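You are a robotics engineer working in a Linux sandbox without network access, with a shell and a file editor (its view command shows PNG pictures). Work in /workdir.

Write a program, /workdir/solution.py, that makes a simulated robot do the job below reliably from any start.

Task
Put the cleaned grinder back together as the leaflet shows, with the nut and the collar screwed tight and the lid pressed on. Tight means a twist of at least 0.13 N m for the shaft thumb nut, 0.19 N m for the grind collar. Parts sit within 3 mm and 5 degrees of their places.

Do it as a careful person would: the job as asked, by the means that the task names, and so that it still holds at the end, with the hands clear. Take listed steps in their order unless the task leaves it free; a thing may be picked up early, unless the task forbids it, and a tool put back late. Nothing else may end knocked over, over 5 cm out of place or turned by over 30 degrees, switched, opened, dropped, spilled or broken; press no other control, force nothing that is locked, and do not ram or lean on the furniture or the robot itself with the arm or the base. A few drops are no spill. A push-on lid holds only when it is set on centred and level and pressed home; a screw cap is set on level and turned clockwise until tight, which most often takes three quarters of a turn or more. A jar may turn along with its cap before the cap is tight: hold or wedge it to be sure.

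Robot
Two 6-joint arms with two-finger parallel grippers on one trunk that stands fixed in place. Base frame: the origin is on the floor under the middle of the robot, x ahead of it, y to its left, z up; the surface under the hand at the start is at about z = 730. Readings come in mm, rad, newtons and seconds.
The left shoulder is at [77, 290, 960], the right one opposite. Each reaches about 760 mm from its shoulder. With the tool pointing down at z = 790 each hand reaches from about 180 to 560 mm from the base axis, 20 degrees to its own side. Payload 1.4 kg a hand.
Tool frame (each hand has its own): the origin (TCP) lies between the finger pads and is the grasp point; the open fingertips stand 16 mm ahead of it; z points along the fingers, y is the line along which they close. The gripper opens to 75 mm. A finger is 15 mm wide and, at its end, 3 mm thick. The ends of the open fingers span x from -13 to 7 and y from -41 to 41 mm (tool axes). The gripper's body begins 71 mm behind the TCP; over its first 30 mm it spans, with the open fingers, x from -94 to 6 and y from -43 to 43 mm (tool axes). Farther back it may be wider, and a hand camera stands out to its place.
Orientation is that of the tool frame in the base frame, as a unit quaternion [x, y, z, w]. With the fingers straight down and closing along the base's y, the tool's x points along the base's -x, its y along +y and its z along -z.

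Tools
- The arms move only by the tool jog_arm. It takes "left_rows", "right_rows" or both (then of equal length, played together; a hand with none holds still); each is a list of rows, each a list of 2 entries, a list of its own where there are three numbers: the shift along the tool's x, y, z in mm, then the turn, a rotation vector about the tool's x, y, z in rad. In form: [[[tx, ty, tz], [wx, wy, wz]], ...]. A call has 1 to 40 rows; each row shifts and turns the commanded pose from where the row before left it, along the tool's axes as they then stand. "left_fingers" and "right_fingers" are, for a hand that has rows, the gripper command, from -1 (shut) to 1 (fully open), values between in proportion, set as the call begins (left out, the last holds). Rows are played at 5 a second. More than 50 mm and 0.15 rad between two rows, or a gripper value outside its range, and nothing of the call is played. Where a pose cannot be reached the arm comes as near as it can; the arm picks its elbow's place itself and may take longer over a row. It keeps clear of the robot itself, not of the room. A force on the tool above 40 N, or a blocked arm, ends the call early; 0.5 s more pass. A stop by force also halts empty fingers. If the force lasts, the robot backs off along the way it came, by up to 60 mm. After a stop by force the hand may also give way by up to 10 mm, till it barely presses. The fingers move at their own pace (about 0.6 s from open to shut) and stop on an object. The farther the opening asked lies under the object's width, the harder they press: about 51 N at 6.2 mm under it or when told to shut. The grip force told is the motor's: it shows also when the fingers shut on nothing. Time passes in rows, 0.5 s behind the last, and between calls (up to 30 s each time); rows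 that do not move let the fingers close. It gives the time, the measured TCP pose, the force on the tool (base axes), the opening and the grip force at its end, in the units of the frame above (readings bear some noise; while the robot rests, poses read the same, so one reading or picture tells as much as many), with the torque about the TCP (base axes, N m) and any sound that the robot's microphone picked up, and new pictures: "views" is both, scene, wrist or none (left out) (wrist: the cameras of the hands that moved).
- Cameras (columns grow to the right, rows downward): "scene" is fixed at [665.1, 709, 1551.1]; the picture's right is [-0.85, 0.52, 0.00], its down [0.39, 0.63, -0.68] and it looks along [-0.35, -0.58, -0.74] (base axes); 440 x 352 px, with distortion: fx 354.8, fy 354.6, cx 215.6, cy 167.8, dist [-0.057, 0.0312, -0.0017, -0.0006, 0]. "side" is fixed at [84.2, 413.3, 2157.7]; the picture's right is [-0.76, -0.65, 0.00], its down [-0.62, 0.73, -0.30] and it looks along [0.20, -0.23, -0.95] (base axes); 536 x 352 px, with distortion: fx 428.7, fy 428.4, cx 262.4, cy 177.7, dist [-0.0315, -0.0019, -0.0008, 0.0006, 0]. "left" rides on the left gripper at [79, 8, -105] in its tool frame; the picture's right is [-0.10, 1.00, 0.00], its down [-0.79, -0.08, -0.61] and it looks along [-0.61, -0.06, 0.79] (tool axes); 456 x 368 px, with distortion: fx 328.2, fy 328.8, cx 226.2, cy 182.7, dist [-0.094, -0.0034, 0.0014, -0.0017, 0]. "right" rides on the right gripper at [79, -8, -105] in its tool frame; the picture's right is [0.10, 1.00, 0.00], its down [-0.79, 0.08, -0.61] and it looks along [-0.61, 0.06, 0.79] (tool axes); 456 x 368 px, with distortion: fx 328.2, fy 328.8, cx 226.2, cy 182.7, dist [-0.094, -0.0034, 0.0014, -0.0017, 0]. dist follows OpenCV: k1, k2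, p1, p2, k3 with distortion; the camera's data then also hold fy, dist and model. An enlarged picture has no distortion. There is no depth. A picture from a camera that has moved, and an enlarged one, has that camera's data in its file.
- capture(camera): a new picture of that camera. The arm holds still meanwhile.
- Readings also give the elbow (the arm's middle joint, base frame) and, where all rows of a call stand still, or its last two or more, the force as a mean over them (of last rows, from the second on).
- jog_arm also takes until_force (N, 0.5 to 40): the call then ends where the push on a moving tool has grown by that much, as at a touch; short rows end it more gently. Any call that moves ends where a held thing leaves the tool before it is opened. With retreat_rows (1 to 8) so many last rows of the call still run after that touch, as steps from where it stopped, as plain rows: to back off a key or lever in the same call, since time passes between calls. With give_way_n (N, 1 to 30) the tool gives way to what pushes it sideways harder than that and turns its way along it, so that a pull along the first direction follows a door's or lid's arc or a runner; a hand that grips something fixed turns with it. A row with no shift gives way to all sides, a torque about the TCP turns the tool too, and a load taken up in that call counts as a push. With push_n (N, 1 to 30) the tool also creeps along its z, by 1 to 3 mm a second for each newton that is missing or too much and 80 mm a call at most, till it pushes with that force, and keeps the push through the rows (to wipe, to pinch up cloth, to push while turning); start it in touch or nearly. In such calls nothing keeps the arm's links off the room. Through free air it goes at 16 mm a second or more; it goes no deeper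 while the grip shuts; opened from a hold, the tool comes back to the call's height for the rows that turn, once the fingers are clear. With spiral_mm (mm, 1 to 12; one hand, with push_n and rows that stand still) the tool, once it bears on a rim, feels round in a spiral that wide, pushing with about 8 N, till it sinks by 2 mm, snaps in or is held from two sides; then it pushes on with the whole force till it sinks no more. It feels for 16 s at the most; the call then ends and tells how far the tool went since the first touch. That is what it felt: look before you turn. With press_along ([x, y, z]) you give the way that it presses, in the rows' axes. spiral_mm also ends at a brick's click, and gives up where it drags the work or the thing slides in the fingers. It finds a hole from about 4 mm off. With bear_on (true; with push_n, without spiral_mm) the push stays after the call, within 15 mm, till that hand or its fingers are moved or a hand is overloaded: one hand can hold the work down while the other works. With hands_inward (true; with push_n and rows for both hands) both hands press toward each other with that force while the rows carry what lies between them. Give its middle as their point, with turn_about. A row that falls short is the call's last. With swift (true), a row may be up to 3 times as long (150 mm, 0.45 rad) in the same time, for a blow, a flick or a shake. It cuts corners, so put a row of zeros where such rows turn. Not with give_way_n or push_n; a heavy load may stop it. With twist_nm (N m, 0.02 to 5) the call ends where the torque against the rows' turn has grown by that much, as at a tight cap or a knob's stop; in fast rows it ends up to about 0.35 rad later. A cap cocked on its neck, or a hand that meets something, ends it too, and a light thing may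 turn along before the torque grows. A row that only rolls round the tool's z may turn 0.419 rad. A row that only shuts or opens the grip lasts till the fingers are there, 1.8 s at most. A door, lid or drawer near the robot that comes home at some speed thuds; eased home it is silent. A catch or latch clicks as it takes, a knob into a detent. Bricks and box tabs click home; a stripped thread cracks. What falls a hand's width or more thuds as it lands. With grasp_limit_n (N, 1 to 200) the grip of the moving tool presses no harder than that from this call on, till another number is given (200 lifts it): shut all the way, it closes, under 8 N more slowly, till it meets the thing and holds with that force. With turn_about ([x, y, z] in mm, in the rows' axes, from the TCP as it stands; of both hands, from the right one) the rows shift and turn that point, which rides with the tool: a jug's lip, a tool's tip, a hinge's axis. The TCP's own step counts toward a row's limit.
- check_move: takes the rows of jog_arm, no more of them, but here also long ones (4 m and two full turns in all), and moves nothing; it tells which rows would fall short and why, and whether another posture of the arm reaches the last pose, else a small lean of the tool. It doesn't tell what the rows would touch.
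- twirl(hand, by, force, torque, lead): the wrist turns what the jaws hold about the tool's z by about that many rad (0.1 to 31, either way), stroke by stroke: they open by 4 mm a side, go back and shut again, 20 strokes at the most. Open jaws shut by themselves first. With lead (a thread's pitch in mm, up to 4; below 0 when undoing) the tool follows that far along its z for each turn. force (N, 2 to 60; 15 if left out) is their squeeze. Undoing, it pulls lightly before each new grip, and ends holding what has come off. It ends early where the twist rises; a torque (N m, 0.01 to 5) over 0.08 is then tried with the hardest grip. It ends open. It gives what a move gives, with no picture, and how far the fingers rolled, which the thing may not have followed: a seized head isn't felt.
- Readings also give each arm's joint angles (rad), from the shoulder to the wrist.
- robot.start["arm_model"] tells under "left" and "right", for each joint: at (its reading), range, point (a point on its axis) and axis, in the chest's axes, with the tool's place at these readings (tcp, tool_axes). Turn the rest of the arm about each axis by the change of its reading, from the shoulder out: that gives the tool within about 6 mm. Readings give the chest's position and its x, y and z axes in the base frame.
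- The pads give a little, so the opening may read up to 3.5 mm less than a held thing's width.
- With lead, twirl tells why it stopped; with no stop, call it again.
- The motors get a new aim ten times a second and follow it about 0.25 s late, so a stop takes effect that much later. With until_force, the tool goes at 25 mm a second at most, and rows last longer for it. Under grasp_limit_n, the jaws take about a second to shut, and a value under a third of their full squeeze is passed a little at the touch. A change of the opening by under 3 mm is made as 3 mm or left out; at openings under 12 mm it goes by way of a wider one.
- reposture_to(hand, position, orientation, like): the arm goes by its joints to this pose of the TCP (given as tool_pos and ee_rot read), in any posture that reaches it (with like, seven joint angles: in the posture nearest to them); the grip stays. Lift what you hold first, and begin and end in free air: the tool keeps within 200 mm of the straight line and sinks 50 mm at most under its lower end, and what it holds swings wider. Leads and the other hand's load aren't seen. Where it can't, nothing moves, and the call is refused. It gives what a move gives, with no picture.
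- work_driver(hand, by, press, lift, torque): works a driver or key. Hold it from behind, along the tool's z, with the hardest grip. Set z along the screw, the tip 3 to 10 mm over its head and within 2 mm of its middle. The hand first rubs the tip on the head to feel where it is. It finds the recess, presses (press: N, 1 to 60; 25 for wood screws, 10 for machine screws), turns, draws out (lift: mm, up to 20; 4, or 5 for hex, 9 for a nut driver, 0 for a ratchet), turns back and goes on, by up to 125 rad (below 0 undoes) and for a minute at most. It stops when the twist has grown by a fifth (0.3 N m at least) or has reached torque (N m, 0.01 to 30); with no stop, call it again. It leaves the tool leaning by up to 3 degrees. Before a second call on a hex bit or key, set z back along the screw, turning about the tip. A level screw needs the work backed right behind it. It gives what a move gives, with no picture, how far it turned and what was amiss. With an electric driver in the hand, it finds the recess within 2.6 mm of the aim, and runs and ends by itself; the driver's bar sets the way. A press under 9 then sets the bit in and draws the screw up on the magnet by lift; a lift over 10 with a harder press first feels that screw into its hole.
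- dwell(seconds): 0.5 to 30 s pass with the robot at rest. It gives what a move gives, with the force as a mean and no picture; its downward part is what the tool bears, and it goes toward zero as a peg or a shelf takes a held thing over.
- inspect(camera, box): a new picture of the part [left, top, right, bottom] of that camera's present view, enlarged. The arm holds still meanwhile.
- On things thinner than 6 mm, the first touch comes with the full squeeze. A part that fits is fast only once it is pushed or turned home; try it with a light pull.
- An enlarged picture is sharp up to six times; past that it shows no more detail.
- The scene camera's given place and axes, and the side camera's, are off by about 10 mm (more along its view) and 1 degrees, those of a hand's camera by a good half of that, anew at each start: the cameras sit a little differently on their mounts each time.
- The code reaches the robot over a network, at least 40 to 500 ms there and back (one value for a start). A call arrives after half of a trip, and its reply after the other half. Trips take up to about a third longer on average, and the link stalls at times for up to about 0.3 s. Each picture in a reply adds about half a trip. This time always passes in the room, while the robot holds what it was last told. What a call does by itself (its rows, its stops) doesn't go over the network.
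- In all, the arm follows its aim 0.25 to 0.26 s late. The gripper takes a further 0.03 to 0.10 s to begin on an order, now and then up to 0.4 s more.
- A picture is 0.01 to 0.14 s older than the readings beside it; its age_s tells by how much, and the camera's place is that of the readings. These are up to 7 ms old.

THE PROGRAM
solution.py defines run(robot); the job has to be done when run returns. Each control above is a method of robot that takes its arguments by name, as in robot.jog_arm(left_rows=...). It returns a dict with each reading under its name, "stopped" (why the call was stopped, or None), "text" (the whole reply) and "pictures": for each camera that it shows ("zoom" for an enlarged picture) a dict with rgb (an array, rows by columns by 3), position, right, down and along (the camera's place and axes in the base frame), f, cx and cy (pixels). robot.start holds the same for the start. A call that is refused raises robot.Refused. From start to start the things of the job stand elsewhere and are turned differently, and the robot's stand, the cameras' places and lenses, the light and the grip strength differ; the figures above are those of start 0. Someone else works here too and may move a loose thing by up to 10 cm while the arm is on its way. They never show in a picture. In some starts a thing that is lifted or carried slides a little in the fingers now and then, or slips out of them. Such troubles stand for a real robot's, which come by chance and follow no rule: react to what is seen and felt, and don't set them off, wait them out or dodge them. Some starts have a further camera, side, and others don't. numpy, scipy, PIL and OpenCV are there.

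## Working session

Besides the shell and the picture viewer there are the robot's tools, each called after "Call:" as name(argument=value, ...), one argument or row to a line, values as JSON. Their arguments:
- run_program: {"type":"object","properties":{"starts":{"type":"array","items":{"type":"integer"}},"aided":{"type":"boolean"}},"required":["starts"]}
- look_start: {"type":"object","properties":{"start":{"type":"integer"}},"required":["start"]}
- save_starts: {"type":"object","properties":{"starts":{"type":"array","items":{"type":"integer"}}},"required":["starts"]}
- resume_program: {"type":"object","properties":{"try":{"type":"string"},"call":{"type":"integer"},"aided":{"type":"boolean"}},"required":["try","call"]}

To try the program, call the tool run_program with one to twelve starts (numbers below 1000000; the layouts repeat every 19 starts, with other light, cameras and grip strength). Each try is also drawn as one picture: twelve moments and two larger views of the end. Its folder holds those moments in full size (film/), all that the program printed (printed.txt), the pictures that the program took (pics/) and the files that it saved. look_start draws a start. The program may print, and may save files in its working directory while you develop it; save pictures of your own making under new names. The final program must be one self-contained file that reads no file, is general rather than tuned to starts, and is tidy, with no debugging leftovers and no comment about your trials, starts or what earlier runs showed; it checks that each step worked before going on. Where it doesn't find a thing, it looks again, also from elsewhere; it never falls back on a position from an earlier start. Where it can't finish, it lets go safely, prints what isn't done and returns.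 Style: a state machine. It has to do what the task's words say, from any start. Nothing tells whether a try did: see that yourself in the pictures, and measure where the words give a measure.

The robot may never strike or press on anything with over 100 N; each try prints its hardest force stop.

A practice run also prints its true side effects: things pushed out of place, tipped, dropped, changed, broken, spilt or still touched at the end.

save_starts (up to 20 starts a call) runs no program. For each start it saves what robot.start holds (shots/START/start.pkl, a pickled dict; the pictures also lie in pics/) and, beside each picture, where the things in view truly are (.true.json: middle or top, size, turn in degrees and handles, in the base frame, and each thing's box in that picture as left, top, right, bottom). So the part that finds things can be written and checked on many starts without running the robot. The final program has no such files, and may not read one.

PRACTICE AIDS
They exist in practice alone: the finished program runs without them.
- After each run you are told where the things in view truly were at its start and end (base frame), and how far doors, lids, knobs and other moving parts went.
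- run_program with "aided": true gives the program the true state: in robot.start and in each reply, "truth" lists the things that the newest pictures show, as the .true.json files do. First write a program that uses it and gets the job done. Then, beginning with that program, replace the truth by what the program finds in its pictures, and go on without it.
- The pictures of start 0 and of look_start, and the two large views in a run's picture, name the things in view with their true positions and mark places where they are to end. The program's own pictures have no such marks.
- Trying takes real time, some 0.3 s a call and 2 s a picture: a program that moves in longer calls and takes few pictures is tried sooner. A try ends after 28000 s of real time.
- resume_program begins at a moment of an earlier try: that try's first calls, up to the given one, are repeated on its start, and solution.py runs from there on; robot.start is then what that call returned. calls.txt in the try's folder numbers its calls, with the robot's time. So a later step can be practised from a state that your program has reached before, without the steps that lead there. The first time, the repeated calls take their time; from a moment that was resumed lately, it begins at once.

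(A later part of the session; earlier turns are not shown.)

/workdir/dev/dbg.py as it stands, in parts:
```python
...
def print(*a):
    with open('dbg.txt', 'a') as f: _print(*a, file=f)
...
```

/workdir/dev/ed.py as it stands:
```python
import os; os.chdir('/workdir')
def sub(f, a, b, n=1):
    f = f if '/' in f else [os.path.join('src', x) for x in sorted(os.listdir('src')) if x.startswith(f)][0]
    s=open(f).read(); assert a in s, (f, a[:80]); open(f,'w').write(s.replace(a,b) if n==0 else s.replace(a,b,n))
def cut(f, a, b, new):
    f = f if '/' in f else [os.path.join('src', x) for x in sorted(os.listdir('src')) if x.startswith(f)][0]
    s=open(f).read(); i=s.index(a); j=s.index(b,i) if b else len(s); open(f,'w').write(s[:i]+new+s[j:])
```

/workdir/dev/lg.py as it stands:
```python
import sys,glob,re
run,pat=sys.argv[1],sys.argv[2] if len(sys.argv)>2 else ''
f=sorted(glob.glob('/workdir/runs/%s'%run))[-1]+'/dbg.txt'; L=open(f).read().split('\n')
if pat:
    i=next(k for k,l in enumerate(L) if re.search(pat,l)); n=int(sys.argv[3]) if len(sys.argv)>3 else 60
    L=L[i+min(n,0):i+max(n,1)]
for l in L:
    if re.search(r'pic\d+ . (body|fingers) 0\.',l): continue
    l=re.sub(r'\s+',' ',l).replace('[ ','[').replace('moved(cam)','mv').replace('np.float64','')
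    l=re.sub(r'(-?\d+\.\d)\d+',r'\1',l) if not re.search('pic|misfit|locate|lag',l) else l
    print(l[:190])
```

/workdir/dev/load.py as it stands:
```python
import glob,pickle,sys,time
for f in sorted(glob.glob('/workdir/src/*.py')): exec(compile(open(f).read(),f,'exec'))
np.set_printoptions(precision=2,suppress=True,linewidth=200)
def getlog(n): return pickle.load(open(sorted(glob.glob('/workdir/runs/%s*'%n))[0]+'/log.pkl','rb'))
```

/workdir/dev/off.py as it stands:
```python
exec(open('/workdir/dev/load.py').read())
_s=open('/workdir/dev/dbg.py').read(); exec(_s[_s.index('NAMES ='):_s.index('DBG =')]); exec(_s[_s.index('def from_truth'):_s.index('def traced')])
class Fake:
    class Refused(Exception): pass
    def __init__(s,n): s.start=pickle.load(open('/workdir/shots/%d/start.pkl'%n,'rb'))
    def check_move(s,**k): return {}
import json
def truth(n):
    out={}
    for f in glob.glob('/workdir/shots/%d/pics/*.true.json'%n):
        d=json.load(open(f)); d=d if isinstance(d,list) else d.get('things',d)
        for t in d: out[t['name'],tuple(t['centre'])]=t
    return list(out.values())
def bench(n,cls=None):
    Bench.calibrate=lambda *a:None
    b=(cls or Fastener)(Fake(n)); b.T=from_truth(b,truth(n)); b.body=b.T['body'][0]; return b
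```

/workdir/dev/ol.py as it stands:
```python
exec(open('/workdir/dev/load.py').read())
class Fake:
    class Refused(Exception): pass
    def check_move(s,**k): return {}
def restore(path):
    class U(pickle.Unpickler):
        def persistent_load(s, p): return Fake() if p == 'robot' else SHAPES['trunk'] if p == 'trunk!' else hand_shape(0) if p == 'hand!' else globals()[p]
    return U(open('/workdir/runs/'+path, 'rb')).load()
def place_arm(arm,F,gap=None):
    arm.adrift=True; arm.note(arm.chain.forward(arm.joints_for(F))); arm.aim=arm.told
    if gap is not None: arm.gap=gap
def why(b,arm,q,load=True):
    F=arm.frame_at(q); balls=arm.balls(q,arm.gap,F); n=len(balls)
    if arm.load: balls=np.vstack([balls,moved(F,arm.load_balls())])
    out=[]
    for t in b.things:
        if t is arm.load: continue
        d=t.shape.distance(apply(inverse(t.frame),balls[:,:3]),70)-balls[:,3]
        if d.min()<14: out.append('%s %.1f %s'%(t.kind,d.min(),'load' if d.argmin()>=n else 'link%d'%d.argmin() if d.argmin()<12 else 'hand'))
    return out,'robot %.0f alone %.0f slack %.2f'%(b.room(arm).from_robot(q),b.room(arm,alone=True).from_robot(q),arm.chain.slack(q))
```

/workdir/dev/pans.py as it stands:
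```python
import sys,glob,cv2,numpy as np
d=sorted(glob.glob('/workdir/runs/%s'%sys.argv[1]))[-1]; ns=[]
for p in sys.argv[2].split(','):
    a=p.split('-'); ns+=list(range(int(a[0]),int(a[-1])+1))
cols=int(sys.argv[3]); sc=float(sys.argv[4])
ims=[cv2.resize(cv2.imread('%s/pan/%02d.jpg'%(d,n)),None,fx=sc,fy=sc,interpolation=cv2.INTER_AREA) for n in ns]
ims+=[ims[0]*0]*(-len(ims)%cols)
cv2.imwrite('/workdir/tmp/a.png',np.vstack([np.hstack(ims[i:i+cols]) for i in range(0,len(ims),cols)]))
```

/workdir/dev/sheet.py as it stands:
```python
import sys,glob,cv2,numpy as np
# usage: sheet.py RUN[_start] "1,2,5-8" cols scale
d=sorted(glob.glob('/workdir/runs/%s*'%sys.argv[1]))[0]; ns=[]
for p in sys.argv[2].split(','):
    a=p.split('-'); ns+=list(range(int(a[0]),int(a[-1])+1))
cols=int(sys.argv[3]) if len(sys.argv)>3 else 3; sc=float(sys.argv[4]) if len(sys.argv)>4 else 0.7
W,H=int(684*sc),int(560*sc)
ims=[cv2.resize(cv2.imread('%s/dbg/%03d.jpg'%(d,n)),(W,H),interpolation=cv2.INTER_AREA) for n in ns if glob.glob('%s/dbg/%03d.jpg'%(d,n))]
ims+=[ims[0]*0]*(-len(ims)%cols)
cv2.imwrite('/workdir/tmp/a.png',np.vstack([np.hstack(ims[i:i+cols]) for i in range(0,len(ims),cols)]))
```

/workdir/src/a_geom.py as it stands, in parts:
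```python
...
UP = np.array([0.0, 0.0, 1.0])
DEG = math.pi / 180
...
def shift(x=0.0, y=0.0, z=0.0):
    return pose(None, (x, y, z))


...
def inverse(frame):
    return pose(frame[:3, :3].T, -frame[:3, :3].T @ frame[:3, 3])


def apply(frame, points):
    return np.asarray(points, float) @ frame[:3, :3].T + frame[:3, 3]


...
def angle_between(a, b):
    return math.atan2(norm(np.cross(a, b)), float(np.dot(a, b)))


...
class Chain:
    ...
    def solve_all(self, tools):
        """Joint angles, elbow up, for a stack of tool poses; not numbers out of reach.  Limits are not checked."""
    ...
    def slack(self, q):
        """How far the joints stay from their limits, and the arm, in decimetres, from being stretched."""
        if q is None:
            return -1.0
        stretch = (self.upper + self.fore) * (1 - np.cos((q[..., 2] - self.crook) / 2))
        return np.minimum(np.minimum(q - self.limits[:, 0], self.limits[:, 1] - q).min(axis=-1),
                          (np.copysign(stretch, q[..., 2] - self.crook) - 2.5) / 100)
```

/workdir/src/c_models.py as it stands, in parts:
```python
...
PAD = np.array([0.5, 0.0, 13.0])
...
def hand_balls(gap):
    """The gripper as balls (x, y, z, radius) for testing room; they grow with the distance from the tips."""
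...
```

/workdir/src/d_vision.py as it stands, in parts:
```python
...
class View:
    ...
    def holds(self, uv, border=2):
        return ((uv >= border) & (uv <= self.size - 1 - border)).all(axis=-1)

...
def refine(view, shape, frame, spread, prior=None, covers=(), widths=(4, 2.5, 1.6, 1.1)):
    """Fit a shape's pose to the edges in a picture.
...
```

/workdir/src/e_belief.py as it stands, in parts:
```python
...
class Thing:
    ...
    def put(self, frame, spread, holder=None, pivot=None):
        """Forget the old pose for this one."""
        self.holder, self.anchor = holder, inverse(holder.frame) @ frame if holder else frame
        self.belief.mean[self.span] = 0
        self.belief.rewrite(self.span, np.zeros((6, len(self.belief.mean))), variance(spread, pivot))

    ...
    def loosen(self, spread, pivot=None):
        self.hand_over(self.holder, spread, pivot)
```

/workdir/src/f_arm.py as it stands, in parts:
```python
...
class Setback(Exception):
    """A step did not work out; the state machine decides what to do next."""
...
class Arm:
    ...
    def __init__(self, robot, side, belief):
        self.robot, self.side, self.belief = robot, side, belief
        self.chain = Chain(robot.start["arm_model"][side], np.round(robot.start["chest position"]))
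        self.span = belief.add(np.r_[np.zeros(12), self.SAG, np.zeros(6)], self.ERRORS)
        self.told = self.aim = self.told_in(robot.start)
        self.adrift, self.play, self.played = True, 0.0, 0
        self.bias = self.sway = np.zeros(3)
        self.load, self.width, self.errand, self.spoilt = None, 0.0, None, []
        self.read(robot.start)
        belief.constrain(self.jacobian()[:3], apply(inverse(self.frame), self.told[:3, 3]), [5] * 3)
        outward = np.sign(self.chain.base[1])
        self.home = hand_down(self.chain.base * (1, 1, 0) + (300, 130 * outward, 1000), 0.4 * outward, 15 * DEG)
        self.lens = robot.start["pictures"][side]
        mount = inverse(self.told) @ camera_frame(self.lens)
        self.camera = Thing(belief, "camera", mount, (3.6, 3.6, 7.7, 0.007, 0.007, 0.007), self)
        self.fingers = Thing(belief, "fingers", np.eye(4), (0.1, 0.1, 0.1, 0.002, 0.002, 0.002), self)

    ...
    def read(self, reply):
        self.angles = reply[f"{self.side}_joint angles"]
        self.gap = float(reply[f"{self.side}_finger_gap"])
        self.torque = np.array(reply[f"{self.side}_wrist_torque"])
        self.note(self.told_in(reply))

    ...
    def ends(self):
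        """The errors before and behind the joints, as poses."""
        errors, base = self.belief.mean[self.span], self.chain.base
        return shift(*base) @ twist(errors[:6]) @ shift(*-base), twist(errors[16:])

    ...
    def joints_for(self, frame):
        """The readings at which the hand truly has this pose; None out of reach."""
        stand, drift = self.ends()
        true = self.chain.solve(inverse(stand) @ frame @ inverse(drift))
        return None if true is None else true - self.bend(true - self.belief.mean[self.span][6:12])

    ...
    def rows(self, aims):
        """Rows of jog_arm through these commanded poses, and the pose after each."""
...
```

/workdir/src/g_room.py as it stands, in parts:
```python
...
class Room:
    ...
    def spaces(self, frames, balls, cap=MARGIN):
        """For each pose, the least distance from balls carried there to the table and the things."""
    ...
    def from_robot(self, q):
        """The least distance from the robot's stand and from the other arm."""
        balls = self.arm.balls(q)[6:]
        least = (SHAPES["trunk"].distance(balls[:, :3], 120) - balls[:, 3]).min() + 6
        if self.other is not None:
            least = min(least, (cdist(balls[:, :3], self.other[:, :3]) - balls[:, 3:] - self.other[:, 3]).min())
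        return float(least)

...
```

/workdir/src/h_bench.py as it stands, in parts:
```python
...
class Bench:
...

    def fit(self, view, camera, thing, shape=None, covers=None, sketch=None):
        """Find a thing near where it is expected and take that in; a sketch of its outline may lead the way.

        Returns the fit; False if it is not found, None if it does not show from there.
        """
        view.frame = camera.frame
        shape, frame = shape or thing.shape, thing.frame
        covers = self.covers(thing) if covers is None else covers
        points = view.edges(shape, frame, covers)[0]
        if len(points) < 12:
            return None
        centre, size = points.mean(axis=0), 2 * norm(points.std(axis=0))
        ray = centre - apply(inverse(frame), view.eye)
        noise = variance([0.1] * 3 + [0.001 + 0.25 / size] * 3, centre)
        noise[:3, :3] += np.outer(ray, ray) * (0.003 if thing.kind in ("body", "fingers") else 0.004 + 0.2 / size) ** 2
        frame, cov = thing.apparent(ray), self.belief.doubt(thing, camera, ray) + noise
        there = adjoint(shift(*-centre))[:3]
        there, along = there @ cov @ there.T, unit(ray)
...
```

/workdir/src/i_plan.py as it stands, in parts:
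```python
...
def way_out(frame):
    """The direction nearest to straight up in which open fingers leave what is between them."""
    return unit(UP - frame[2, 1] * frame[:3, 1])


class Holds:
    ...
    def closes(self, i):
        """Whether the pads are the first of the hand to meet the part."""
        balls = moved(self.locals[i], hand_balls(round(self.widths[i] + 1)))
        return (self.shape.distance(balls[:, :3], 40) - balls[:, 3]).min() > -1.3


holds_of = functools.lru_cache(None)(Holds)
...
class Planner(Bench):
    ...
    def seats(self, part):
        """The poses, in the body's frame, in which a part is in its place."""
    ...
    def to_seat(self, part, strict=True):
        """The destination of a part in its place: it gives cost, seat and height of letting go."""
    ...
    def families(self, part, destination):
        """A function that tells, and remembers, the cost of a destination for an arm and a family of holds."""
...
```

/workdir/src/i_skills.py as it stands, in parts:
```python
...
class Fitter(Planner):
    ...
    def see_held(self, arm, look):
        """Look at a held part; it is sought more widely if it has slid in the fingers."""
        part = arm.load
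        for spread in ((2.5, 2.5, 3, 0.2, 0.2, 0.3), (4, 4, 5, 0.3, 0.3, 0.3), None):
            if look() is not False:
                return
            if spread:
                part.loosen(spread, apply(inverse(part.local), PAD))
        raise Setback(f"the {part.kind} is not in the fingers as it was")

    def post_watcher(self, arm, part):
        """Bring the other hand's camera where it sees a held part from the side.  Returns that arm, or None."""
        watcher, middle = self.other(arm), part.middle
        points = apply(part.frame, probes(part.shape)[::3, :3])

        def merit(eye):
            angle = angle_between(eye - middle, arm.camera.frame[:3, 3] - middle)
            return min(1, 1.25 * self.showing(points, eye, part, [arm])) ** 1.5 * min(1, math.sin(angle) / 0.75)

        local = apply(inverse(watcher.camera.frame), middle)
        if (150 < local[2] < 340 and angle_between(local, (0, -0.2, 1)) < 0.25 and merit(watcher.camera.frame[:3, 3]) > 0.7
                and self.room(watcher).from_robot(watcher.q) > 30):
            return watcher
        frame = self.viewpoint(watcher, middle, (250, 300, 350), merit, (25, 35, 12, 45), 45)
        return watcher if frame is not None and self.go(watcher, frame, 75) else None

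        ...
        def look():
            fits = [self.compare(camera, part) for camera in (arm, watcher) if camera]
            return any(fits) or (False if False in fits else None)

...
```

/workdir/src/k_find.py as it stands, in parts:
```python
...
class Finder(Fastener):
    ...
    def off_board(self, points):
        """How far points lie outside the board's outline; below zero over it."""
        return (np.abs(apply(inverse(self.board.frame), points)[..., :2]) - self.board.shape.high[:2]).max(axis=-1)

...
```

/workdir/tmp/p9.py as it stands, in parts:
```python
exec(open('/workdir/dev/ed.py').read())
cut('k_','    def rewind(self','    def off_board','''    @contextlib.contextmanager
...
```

View /workdir/tmp/a.png

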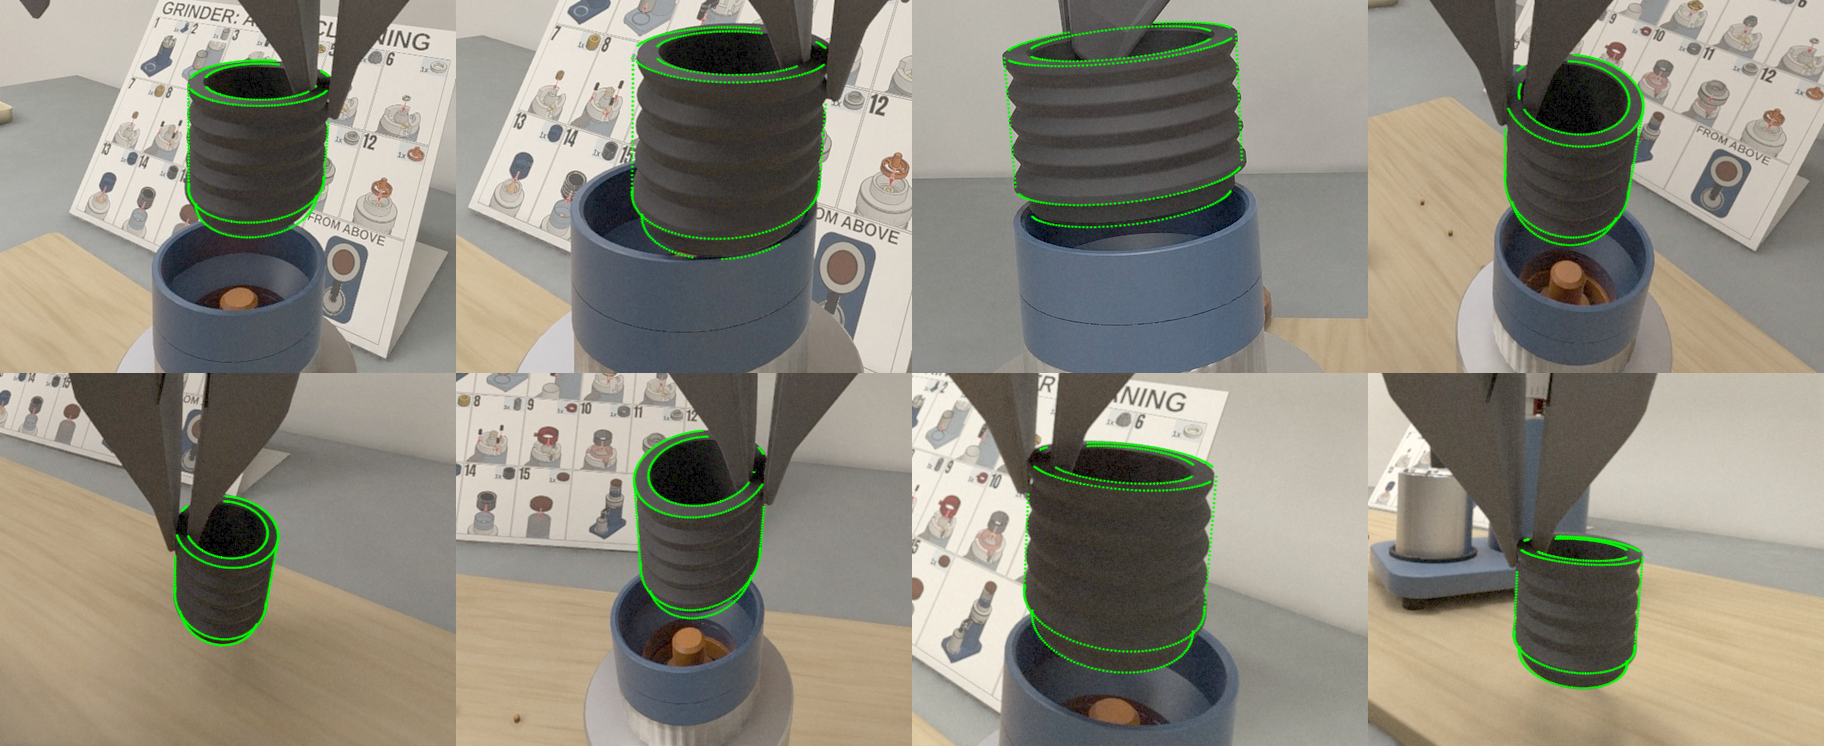

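```bash
cd /workdir && python3 - <<'E'
exec(open('/workdir/dev/ed.py').read())
s=open('src/b_shape.py').read()
s+='''

class Squashed:
    """How a soft shape looks when it is drawn in to a share of itself along the y axis of a frame."""

    def __init__(self, shape, frame, share):
        self.shape, self.period, self.low, self.high = shape, shape.period, shape.low, shape.high
        self.warp, self.back = (frame @ np.diag([1, factor, 1, 1]) @ inverse(frame) for factor in (share, 1 / share))

    def edges_from(self, eye):
        points, tangents = self.shape.edges_from(apply(self.back, eye))
        return apply(self.warp, points), tangents @ self.warp[:3, :3].T

    def hides(self, points, eye):
        return self.shape.hides(apply(self.back, points), apply(self.back, eye))
'''
open('src/b_shape.py','w').write(s)
sub('h_','''    def fit(self, view, camera, thing, shape=None''','''    def looks(self, view, camera, thing, covers):
        """The shape that a thing shows.  A grip draws the rubber bellows in; the hand's own camera tells how far."""
        arm = thing.holder
        if thing.kind != "bellows" or arm not in self.arms:
            return thing.shape
        pads = inverse(thing.local) @ shift(*PAD)
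        if camera is arm.camera:
            arm.squash = max(np.arange(0.6, 1.01, 0.02), key=lambda share: refine(
                view, Squashed(thing.shape, pads, share), thing.frame, [1.5] * 3 + [0.04] * 3, None, covers, (8, 4, 2, 1.1)).score)
        return Squashed(thing.shape, pads, arm.squash)

    def fit(self, view, camera, thing, shape=None''')
sub('h_','''        shape, frame = shape or thing.shape, thing.frame
        covers = self.covers(thing) if covers is None else covers
''','''        covers = self.covers(thing) if covers is None else covers
        shape, frame = shape or self.looks(view, camera, thing, covers), thing.frame
''')
sub('f_','self.load, self.width, self.errand, self.spoilt = None, 0.0, None, []','self.load, self.width, self.squash, self.errand, self.spoilt = None, 0.0, 1.0, None, []')
cut('src/i_skills.py','''        part = arm.load
        for spread in ((2.5''','''    def post_watcher''','''        part, local = arm.load, arm.load.local
        pads = inverse(local) @ shift(*PAD)
        for spread in ((2.5, 0.4, 2.5, 0.05, 0.2, 0.05), (4, 0.6, 4, 0.12, 0.35, 0.12), None):
            if look() is not False:
                return
            if spread:
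                part.loosen(spread, pads)
        part.put(arm.frame @ local, (1, 0.5, 1, 0.03, 0.05, 0.03), arm, pads)
        raise Setback(f"the {part.kind} is not in the fingers as it was")

''')
E
grep -c . runs/040_start1/dbg.txt; python3 dev/lg.py 040_start1 '== fetch chute' 60 | grep -v File | cut -c1-170; python3 dev/lg.py 040_start10 '== fetch chute' 12 | cut -c1-170;  python3 dev/lg.py 040_start7 '== fetch guard' 12 | cut -c1-170; grep -n "==\|plan_grasp\|^!" runs/040_start12/dbg.txt | cut -c1-140 | sed -n 8,60p
```

```text
295
== fetch chute [c114 t183 r327]
 plan_grasp 0.0s None
 plan_grasp 2.7s ('right', 9.6, 22.0, 36.0, 'pitch 44/65', 'pad [0. 0. 14.]')
 pic16 r chute 0.74/226 mv [-2. -0.6 1.3] err [-0.4 1.4 0.3] tilt 22.7/23
 plan_grasp 0.0s None
! chute: the chute cannot be taken as planned [c118 t192 r336]
 self.take(part, grasp, onward)
 ~~~~~~~~~^^^^^^^^^^^^^^^^^^^^^
 raise Setback(f"the {part.kind} cannot be taken as planned")

SETBACK 1 call 118
Setback: the chute cannot be taken as planned.
== recover chute [c118 t192 r336]
== fetch chute [c120 t196 r337]
 plan_grasp 0.0s None
 plan_grasp 2.3s None
! chute: the chute is not where it was [c120 t196 r341]
 raise Setback(f"no way to take the {part.kind}") if part.holder else Lost(part)

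SETBACK 2 call 120
Setback: the chute is not where it was.
== recover chute [c120 t196 r341]
== search chute [c122 t201 r344]
 locate chute 0.00 shown 0.0 at None 0.0s
 peer [650. 15. 748.] left [c128 t207 r350]
 locate chute 0.45 shown 2.2 at [660. -10. 745.] 11.0s
== fetch chute [c128 t207 r362]
 plan_grasp 0.0s None
 plan_grasp 4.5s ('left', 24.7, 22.0, 36.0, 'pitch 48/115', 'pad [0. 0. 14.]')
 pic17 l chute FAIL mv [0. 0. 0.] err [19.8 -20.8 1.8] tilt 154.0/23
! chute: the chute is not where it was [c131 t228 r379]
 self.take(part, grasp, onward)
 ~~~~~~~~~^^^^^^^^^^^^^^^^^^^^^
 self.look_for(arm, part)
 ~~~~~~~~~~~~~^^^^^^^^^^^
 raise Lost(part)

SETBACK 3 call 131
Setback: the chute is not where it was.
== recover chute [c131 t228 r379]
== search chute [c133 t232 r381]
 locate chute 0.00 shown 0.0 at None 0.0s
 peer [670. -5. 748.] right [c139 t236 r386]
 locate chute 0.50 shown 1.9 at [670. 55. 745.] 7.4s
 peer [670. 55. 745.] left [c144 t248 r402]
 locate chute 0.52 shown 4.4 at [660. 25. 745.] 10.1s
== fetch chute [c144 t248 r418]
 plan_grasp 0.0s None
 plan_grasp 2.5s None
! chute: the chute is not where it was [c144 t248 r421]
 raise Setback(f"no way to take the {part.kind}") if part.holder else Lost(part)

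SETBACK 4 call 144
== fetch chute [c125 t178 r318]
 plan_grasp 0.0s None
 plan_grasp 1.6s None
! chute: the chute is not where it was [c125 t178 r321]
 File "solution.py", line 2641, in fetch
 raise Setback(f"no way to take the {part.kind}") if part.holder else Lost(part)

SETBACK 1 call 125
Setback: the chute is not where it was.
== recover chute [c125 t178 r321]
== search chute [c127 t184 r323]
 locate chute 0.00 shown 0.0 at None 0.0s
== fetch guard [c740 t1137 r1637]
 objection right row 1, 2, 3 (row 1: the arm would meet the robot's body; short by 44.0 mm and 0.2 rad; another posture of the arm reac
 objection right row 1, 2, 3 (row 1: the arm would meet the robot's body; short by 44.0 mm and 0.1 rad; another posture of the arm reac
 objection right row 1 (row 1: the arm would meet the robot's body; short by 17.0 mm and 0.0 rad; another posture of the arm reaches the
 objection right row 1 (row 1: the arm would meet the robot's body; short by 14.0 mm and 0.0 rad; another posture of the arm reaches the
 objection right row 1 (row 1: the arm would meet the robot's body; short by 13.0 mm and 0.0 rad; another posture of the arm reaches th
 objection right row 1, 2 (row 1: the arm would meet the robot's body; short by 5.0 mm and 0.0 rad; another posture of the arm reaches 
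 objection right row 1, 2, 3 (row 1: the arm would meet the robot's body; short by 5.0 mm and 0.0 rad; another posture of the arm reach
 objection right row 1, 2, 3 (row 1: the arm would meet the robot's body; short by 44.0 mm and 0.2 rad; another posture of the arm reac
 objection right row 1, 2, 3 (row 1: the arm would meet the robot's body; short by 44.0 mm and 0.1 rad; another posture of the arm reac
 objection right row 1, 2 (row 1: the arm would meet the robot's body; short by 20.0 mm and 0.0 rad; another posture of the arm reaches 
 plan_grasp 0.8s ('right', 2.6, 12.4, 26.4, 'pitch 25/25', 'pad [0. 0. 22.]')
73:== check cup [c133 t214 r370]
83:== choose None [c135 t214 r371]
85:== fetch chute [c135 t214 r371]
86:   plan_grasp 0.3s None
87:   plan_grasp 8.2s None
88:! chute: the chute is not where it was [c135 t214 r381]
94:== recover chute [c135 t214 r381]
95:== search chute [c137 t226 r388]
99:== fetch chute [c142 t229 r407]
100:   plan_grasp 0.1s None
102:   plan_grasp 8.8s ('right', 25.34, 22.0, 36.0, 'pitch 6/95', 'pad [ 0.  0. 14.]')
103:   plan_grasp 0.1s ('right', 25.34, 22.0, 36.0, 'pitch 6/95', 'pad [ 0.  0. 14.]')
111:== lay_aside chute [c157 t264 r437]
116:== fetch chute [c165 t278 r458]
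117:   plan_grasp 0.0s None
118:   plan_grasp 5.9s ('right', 23.12, 22.0, 36.0, 'pitch 15/75', 'pad [0. 0. 6.]')
120:   plan_grasp 0.0s ('right', 23.12, 22.0, 36.0, 'pitch 15/75', 'pad [0. 0. 6.]')
129:== lay_aside chute [c179 t298 r477]
134:== fetch chute [c187 t310 r493]
135:   plan_grasp 0.0s None
136:   plan_grasp 6.0s ('right', 23.12, 22.0, 36.0, 'pitch 15/75', 'pad [0. 0. 6.]')
138:   plan_grasp 0.0s ('right', 23.13, 22.0, 36.0, 'pitch 15/75', 'pad [0. 0. 6.]')
147:== lay_aside chute [c201 t328 r513]
152:== fetch chute [c208 t340 r530]
153:   plan_grasp 0.0s None
154:   plan_grasp 6.6s ('right', 23.12, 22.0, 36.0, 'pitch 15/75', 'pad [0. 0. 6.]')
156:   plan_grasp 0.0s ('right', 23.14, 22.0, 36.0, 'pitch 15/75', 'pad [0. 0. 6.]')
165:== lay_aside chute [c222 t359 r552]
170:== fetch chute [c229 t370 r566]
171:   plan_grasp 0.0s None
172:   plan_grasp 6.5s ('right', 23.12, 22.0, 36.0, 'pitch 15/75', 'pad [0. 0. 6.]')
174:   plan_grasp 0.0s ('right', 23.14, 22.0, 36.0, 'pitch 15/75', 'pad [0. 0. 6.]')
183:== lay_aside chute [c243 t390 r589]
188:== fetch chute [c250 t401 r604]
189:   plan_grasp 0.0s None
190:   plan_grasp 6.5s ('right', 23.12, 22.0, 36.0, 'pitch 15/75', 'pad [0. 0. 6.]')
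192:   plan_grasp 0.0s ('right', 23.14, 22.0, 36.0, 'pitch 15/75', 'pad [0. 0. 6.]')
200:== lay_aside chute [c263 t420 r625]
205:== fetch chute [c270 t431 r640]
206:   plan_grasp 0.0s None
207:   plan_grasp 6.3s ('right', 23.12, 22.0, 36.0, 'pitch 15/75', 'pad [0. 0. 6.]')
209:   plan_grasp 0.0s ('right', 23.13, 22.0, 36.0, 'pitch 15/75', 'pad [0. 0. 6.]')
217:== lay_aside chute [c282 t448 r658]
222:== fetch chute [c289 t460 r672]
223:   plan_grasp 0.0s None
224:   plan_grasp 6.5s ('right', 23.12, 22.0, 36.0, 'pitch 15/75', 'pad [0. 0. 6.]')
226:   plan_grasp 0.0s ('right', 23.13, 22.0, 36.0, 'pitch 15/75', 'pad [0. 0. 6.]')
234:== lay_aside chute [c301 t477 r691]
239:== fetch chute [c308 t488 r704]
240:   plan_grasp 0.0s None
241:   plan_grasp 6.8s ('right', 23.12, 22.0, 36.0, 'pitch 15/75', 'pad [0. 0. 6.]')
243:   plan_grasp 0.0s ('right', 23.13, 22.0, 36.0, 'pitch 15/75', 'pad [0. 0. 6.]')
252:== lay_aside chute [c322 t508 r727]
```

```bash
cd /workdir && sed -n '/^class Chain/,$p' src/a_geom.py; cat > /tmp/far.py <<'E'
exec(open('/workdir/dev/ol.py').read())
for path in sys.argv[1:]:
    b=restore(path); part=b.part; holds=holds_of(part.kind); F=part.frame
    if part not in b.things: b.things.append(part)
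    print(path,part.kind,part.middle,'up',F[2,:3],'x',F[:3,0],'off board',b.off_board(part.middle))
    for arm in b.arms:
        room=b.room(arm,[part],[(part.shape,F)],True); G=F@holds.locals; stand,drift=arm.ends()
        q=arm.chain.solve_all(inverse(stand)@G@inverse(drift))-b.belief.mean[arm.span][6:12]; sl=arm.chain.slack(q); rows=[]
        for i in np.argsort(-sl):
            if sl[i]<-0.1: break
            if G[i,2,2]>-.2 or not holds.closes(i): continue
            sp=room.spaces(G[i],hand_balls(round(holds.widths[i]+8)),4)[0]
            if sp>-1.5:
                H=shift(*50*way_out(G[i]))@G[i]
                rows.append('  slack %.3f hover %.3f space %.1f pitch %.0f side %.2f pad %s w %.0f robot %.0f'%(sl[i],arm.chain.slack(arm.joints_for(H)),sp,angle_between(G[i,:3,2],-UP)/DEG,G[i,2,1],apply(holds.locals[i],PAD),holds.widths[i],room.from_robot(q[i])))
                if len(rows)>5: break
        print(arm.side,'\n'+'\n'.join(rows))
E
export OMP_NUM_THREADS=1 OPENBLAS_NUM_THREADS=1; python3 /tmp/far.py 040_start1/sb_01.pkl 040_start10/sb_01.pkl
```

```text
class Chain:
    """Forward and inverse kinematics of one arm, from the model that the robot tells."""

    JOINTS = [0, 1, 3, 4, 5, 6]
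    REST = np.array([0, 0, math.pi / 2, 0, math.pi / 2, 0])

    def __init__(self, model, chest):
        points = np.array(model["point"], float)[self.JOINTS] + chest
        axes = unit(np.array(model["axis"], float)[self.JOINTS])
        tool = pose(np.array(model["tool_axes"]).T, np.array(model["tcp"]) + chest)
        self.points, self.axes, self.tool = points, axes, tool
        points, axes, tool = self.links(2 * self.REST - np.array(model["at"])[self.JOINTS])
        self.points, self.axes = points, np.round(axes)
        self.points[:, 1] = points[0, 1]
        self.tool = pose(np.round(tool[:3, :3]), (tool[0, 3], points[0, 1], tool[2, 3]))
        self.limits = np.array(model["range"])[self.JOINTS]
        self.base = self.points[0]
        wrist = np.array([points[4, 0], self.base[1], points[5, 2]])
        self.wrist = apply(inverse(self.tool), wrist)
        self.upper = norm(self.points[2] - self.points[1])
        fore = self.points[3] - self.points[2]
        self.fore, self.crook = norm(fore), math.atan2(fore[2], fore[0])
        self.stub = wrist[0] - self.points[3, 0]

    def links(self, q):
        """Points and axes of the joints, and the tool's pose."""
        frame = np.eye(4)
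        points, axes = np.zeros((6, 3)), np.zeros((6, 3))
        for i in range(6):
            points[i], axes[i] = apply(frame, self.points[i]), frame[:3, :3] @ self.axes[i]
            turn = rotation(self.axes[i] * (q[i] - self.REST[i]))
            frame = frame @ pose(turn, self.points[i] - turn @ self.points[i])
        return points, axes, frame @ self.tool

    def forward(self, q):
        return self.links(q)[2]

    def solve_all(self, tools):
        """Joint angles, elbow up, for a stack of tool poses; not numbers out of reach.  Limits are not checked."""
        x, y, z = (tools[:, :3, :3] @ self.wrist + tools[:, :3, 3] - self.base).T
        azimuth = np.arctan2(y, x)
        (back_out, along_out), (back_side, along_side) = (
            (a[:, None] * tools[:, 0, :3:2] + b[:, None] * tools[:, 1, :3:2]).T
            for a, b in ((np.cos(azimuth), np.sin(azimuth)), (-np.sin(azimuth), np.cos(azimuth))))
        dip = np.arctan2(-tools[:, 2, 2], along_out)
        reach = np.hypot(x, y) - (self.points[1, 0] - self.base[0]) - self.stub * np.cos(dip)
        rise = z + self.base[2] - self.points[1, 2] + self.stub * np.sin(dip)
        cosine = (reach ** 2 + rise ** 2 - self.upper ** 2 - self.fore ** 2) / (2 * self.upper * self.fore)
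        bend = np.arccos(np.where(np.abs(cosine) <= 1, cosine, np.nan))
        shoulder = np.arctan2(reach, rise) - np.arctan2(self.fore * np.sin(bend), self.upper + self.fore * np.cos(bend))
        elbow, swerve = bend + self.crook, np.arcsin(np.clip(along_side, -1, 1))
        roll = np.arctan2(back_side / np.cos(swerve), -back_out * np.sin(dip) - tools[:, 2, 0] * np.cos(dip))
        return np.stack([azimuth * self.axes[0, 2], shoulder, elbow, dip - shoulder - elbow + math.pi / 2,
                         math.pi / 2 + swerve * self.axes[4, 2], roll * self.axes[5, 0]], -1)

    def solve(self, tool):
        """Joint angles for one tool pose; None out of reach."""
        q = self.solve_all(tool[None])[0]
        return None if np.isnan(q[1]) else q

    def slack(self, q):
        """How far the joints stay from their limits, and the arm, in decimetres, from being stretched."""
        if q is None:
            return -1.0
        stretch = (self.upper + self.fore) * (1 - np.cos((q[..., 2] - self.crook) / 2))
        return np.minimum(np.minimum(q - self.limits[:, 0], self.limits[:, 1] - q).min(axis=-1),
                          (np.copysign(stretch, q[..., 2] - self.crook) - 2.5) / 100)
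040_start1/sb_01.pkl chute [648.64  16.45 757.3 ] up [0.39 0.   0.92] x [-0.07 -0.92  0.39] off board -7.485618636894458
left 

right 
  slack 0.026 hover 0.026 space 1.7 pitch 43 side -0.10 pad [ 0.  0. 14.] w 22 robot 71
040_start10/sb_01.pkl chute [678.83  53.02 741.51] up [-0.18 -0.98 -0.01] x [ 0.71 -0.68 -0.18] off board 20.982197592952673
left 

right 
```

```bash
cd /workdir && python3 dev/lg.py 040_start7 '== fetch guard' 75 | grep -v "objection\|File\|\^\^" | cut -c1-170 | head -32; cat dev/o_feas.py; cat > /tmp/t12.py <<'E'
exec(open('/workdir/dev/ol.py').read())
b=restore('040_start12/sb_01.pkl'); part=b.part; holds=holds_of('chute'); seat=b.body.frame@b.seats(part)[0]
print(b.body.frame[:3,3],[t.kind for t in b.things])
for arm in b.arms:
    on=b.families(part,b.to_seat(part)); room=b.room(arm,[part],alone=True)
    ok=[(on(arm,i),i) for i in range(len(holds.costs)) if on(arm,i)<np.inf]
    print(arm.side,len(ok))
    for c,i in sorted(ok)[:25]: print('  %.1f'%c,'pad',apply(holds.locals[i],PAD),'z',holds.locals[i][:3,2],'y',holds.locals[i][:3,1])
E
export OMP_NUM_THREADS=1 OPENBLAS_NUM_THREADS=1; python3 /tmp/t12.py
```

```text
== fetch guard [c740 t1137 r1637]
 plan_grasp 0.8s ('right', 2.6, 12.4, 26.4, 'pitch 25/25', 'pad [0. 0. 22.]')
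 pic140 r guard 0.56/529 mv [-0.7 0. -0.7] err [-1.2 1.2 1.1] tilt 0.2/0
 plan_grasp 0.3s ('right', 2.2, 12.4, 26.4, 'pitch 20/20', 'pad [0. 0. 22.]')
 grip ((26.4),) -> 26.0 read-aim [-0.7 1.1 0.7]
 settle miss [0.6 -0.9 -0.8] bias [0. 0. 0.]
 pic141 r guard FAIL mv [0. 0. 0.] err [-1.2 1.2 1.1] tilt 0.2/0
! guard: the guard is not where it was [c762 t1149 r1646]
 self.take(part, grasp, onward)
 self.look_for(arm, part)
 raise Lost(part)

SETBACK 3 call 762
Setback: the guard is not where it was.
== recover guard [c762 t1149 r1646]
== search guard [c764 t1152 r1648]
 locate guard 0.00 shown 0.0 at None 0.0s
 peer [210. -310. 748.] right [c771 t1155 r1652]
 locate guard 0.00 shown 0.0 at None 0.0s
 peer [305. -300. 748.] right [c777 t1158 r1656]
 locate guard 0.00 shown 0.0 at None 0.0s
 peer [120. -455. 748.] right [c783 t1162 r1660]
 locate guard 0.00 shown 0.0 at None 0.0s
 peer [165. -240. 748.] right [c789 t1168 r1665]
 locate guard 0.00 shown 0.0 at None 0.0s
 peer [175. -375. 748.] right [c795 t1172 r1669]
 locate guard 0.00 shown 0.0 at None 0.1s
 peer [300. -400. 748.] right [c801 t1179 r1674]
 locate guard 0.30 shown 4.0 at [180. -315. 750.] 1.6s
 peer [160. -145. 748.] right [c807 t1189 r1683]
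 locate guard 0.30 shown 4.0 at [180. -315. 750.] 0.1s
 peer [180. -315. 750.] right [c813 t1195 r1688]
exec(open('/workdir/dev/off.py').read())
ORDER='cup chute sweeper cone spacer nut spring spring spring carrier ring collar guard hopper bellows lid'.split()
for n in map(int,sys.argv[1].split(',')):
    b=bench(n); out=[]; t0=time.time(); b.board=b.T.get('board',[None])[0]
    for kind in ORDER[:int(sys.argv[2])]:
        if not b.T.get(kind): out.append(kind+':?'); continue
        part=b.T[kind].pop(); t=time.time()
        g=b.plan_grasp(part,part.frame,b.arms,b.families(part,b.to_seat(part)))
        if g: out.append('%s:%s%.1f/p%.0f/%.0fs'%(kind,g.arm.side[0],g.cost,angle_between(g.local[:3,2],-UP)/DEG,time.time()-t))
        else: out.append(kind.upper())
        part.put(b.body.frame@b.seats(part)[0],[1]*6,b.body)
    print(n,' '.join(out),'%.0fs'%(time.time()-t0),flush=True)
[ 240.72 -136.12  741.43] ['board', 'dock', 'leaflet', 'body', 'carrier', 'hopper', 'collar', 'bellows', 'cup', 'lid', 'ring', 'sweeper', 'cone', 'nut', 'spacer', 'spring', 'spring', 'spring', 'guard', 'chute']
left 23
  0.8 pad [ 0.  0. 14.] z [ 0.42  0.   -0.91] y [0. 1. 0.]
  0.8 pad [ 0.  0. 32.] z [ 0.5   0.   -0.87] y [0. 1. 0.]
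  0.8 pad [-14.   0.  36.] z [ 0.5   0.   -0.87] y [0. 1. 0.]
  0.8 pad [-14.   0.  33.] z [ 0.5   0.   -0.87] y [0. 1. 0.]
  0.9 pad [-14.   0.  33.] z [ 0.42  0.   -0.91] y [0. 1. 0.]
  0.9 pad [-14.   0.  36.] z [ 0.42  0.   -0.91] y [0. 1. 0.]
  1.0 pad [ 0.  0. 32.] z [ 0.57  0.   -0.82] y [0. 1. 0.]
  1.0 pad [-14.   0.  36.] z [ 0.57  0.   -0.82] y [0. 1. 0.]
  1.0 pad [-14.   0.  33.] z [ 0.57  0.   -0.82] y [0. 1. 0.]
  1.1 pad [0. 0. 6.] z [ 0.34  0.   -0.94] y [0. 1. 0.]
  1.1 pad [ 0.  0. 32.] z [ 0.42  0.   -0.91] y [0. 1. 0.]
  1.4 pad [-14.   0.  36.] z [ 0.64  0.   -0.77] y [0. 1. 0.]
  1.6 pad [-14.   0.  33.] z [ 0.64  0.   -0.77] y [0. 1. 0.]
  1.7 pad [0. 0. 6.] z [-0.25 -0.43 -0.87] y [-0.87  0.5   0.  ]
  1.9 pad [0. 0. 6.] z [-0.29 -0.5  -0.82] y [-0.87  0.5   0.  ]
  2.2 pad [0. 0. 6.] z [-0.32 -0.56 -0.77] y [-0.87  0.5   0.  ]
  2.5 pad [ 0. -0.  6.] z [-0.35 -0.61 -0.71] y [-0.87  0.5   0.  ]
  2.8 pad [-0.  0. 14.] z [-0.38 -0.66 -0.64] y [-0.87  0.5   0.  ]
  3.0 pad [-0.  0.  6.] z [-0.38 -0.66 -0.64] y [-0.87  0.5   0.  ]
  3.1 pad [-0.  0. 14.] z [-0.41 -0.71 -0.57] y [-0.87  0.5   0.  ]
  3.4 pad [ 0.  0. 14.] z [-0.43 -0.75 -0.5 ] y [-0.87  0.5   0.  ]
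  3.9 pad [ 0.  0. 14.] z [-0.45 -0.78 -0.42] y [-0.87  0.5   0.  ]
  4.7 pad [-0.  0.  6.] z [-0.41 -0.71 -0.57] y [-0.87  0.5   0.  ]
right 133
  0.3 pad [ 0.  0. 32.] z [ 0.26  0.   -0.97] y [0. 1. 0.]
  0.3 pad [ 0.  0. 14.] z [ 0.26  0.   -0.97] y [0. 1. 0.]
  0.3 pad [-14.   0.  36.] z [ 0.26  0.   -0.97] y [0. 1. 0.]
  0.3 pad [-14.   0.  33.] z [ 0.26  0.   -0.97] y [0. 1. 0.]
  0.3 pad [ 0.  0. 32.] z [ 0.17  0.   -0.98] y [0. 1. 0.]
  0.3 pad [ 0.  0. 14.] z [ 0.17  0.   -0.98] y [0. 1. 0.]
  0.3 pad [0. 0. 6.] z [ 0.17  0.   -0.98] y [0. 1. 0.]
  0.3 pad [-14.   0.  36.] z [ 0.17  0.   -0.98] y [0. 1. 0.]
  0.3 pad [-14.   0.  33.] z [ 0.17  0.   -0.98] y [0. 1. 0.]
  0.4 pad [ 0.  0. 32.] z [ 0.34  0.   -0.94] y [0. 1. 0.]
  0.4 pad [ 0.  0. 14.] z [ 0.34  0.   -0.94] y [0. 1. 0.]
  0.4 pad [0. 0. 6.] z [ 0.34  0.   -0.94] y [0. 1. 0.]
  0.4 pad [-14.   0.  36.] z [ 0.34  0.   -0.94] y [0. 1. 0.]
  0.4 pad [-14.   0.  33.] z [ 0.34  0.   -0.94] y [0. 1. 0.]
  0.4 pad [ 0.  0. 32.] z [ 0.09  0.   -1.  ] y [0. 1. 0.]
  0.4 pad [ 0.  0. 14.] z [ 0.09  0.   -1.  ] y [0. 1. 0.]
  0.4 pad [0. 0. 6.] z [ 0.09  0.   -1.  ] y [0. 1. 0.]
  0.4 pad [-14.   0.  36.] z [ 0.09  0.   -1.  ] y [0. 1. 0.]
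  0.4 pad [-14.   0.  33.] z [ 0.09  0.   -1.  ] y [0. 1. 0.]
  0.4 pad [ 0.  0. 14.] z [ 0.  0. -1.] y [-0.26  0.97  0.  ]
  0.4 pad [0. 0. 6.] z [ 0.  0. -1.] y [-0.26  0.97  0.  ]
  0.5 pad [ 0.  0. 32.] z [ 0.  0. -1.] y [0. 1. 0.]
  0.5 pad [ 0.  0. 14.] z [ 0.  0. -1.] y [0. 1. 0.]
  0.5 pad [0. 0. 6.] z [ 0.  0. -1.] y [0. 1. 0.]
  0.5 pad [-14.   0.  36.] z [ 0.  0. -1.] y [0. 1. 0.]
```

```bash
cd /workdir && python3 dev/sheet.py 040_start7 "140-141" 2 0.65; cp tmp/a.png tmp/b.png; ls runs/040_start7/pan | wc -l; grep -n "locate guard" runs/040_start7/dbg.txt | head -3; grep -n "peer" runs/040_start7/dbg.txt | head -12 | cut -c1-80; python3 dev/pans.py 040_start7 15-20 3 0.55; python3 -c "
import cv2,numpy as np
a=cv2.imread('/workdir/tmp/a.png');b=cv2.imread('/workdir/tmp/b.png');b=np.pad(b,((0,0),(0,a.shape[1]-b.shape[1]),(0,0)));cv2.imwrite('/workdir/tmp/a.png',np.vstack([b,a]))"
```

```text
158
8:   locate guard 0.67 shown 1.3 at [ 190. -305.  750.] 0.3s
24:   locate guard 0.67 shown 1.3 at [ 190. -305.  750.] 0.1s
28:   locate guard 0.49 shown 3.6 at [ 190. -305.  750.] 0.5s
22:   peer [ 260. -420.  758.] right [c69 t95 r207]
27:   peer [ 190. -305.  750.] right [c75 t102 r215]
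31:   peer [215. 415. 736.] left [c80 t106 r223]
34:   peer [320.  85. 792.] left [c85 t113 r232]
56:   peer [315.  95. 748.] left [c95 t130 r248]
58:   peer [270. 135. 792.] left [c101 t135 r253]
60:   peer [270. 135. 792.] left [c108 t142 r261]
992:   peer [ 210. -310.  748.] right [c771 t1155 r1652]
994:   peer [ 305. -300.  748.] right [c777 t1158 r1656]
996:   peer [ 120. -455.  748.] right [c783 t1162 r1660]
998:   peer [ 165. -240.  748.] right [c789 t1168 r1665]
1000:   peer [ 175. -375.  748.] right [c795 t1172 r1669]
```

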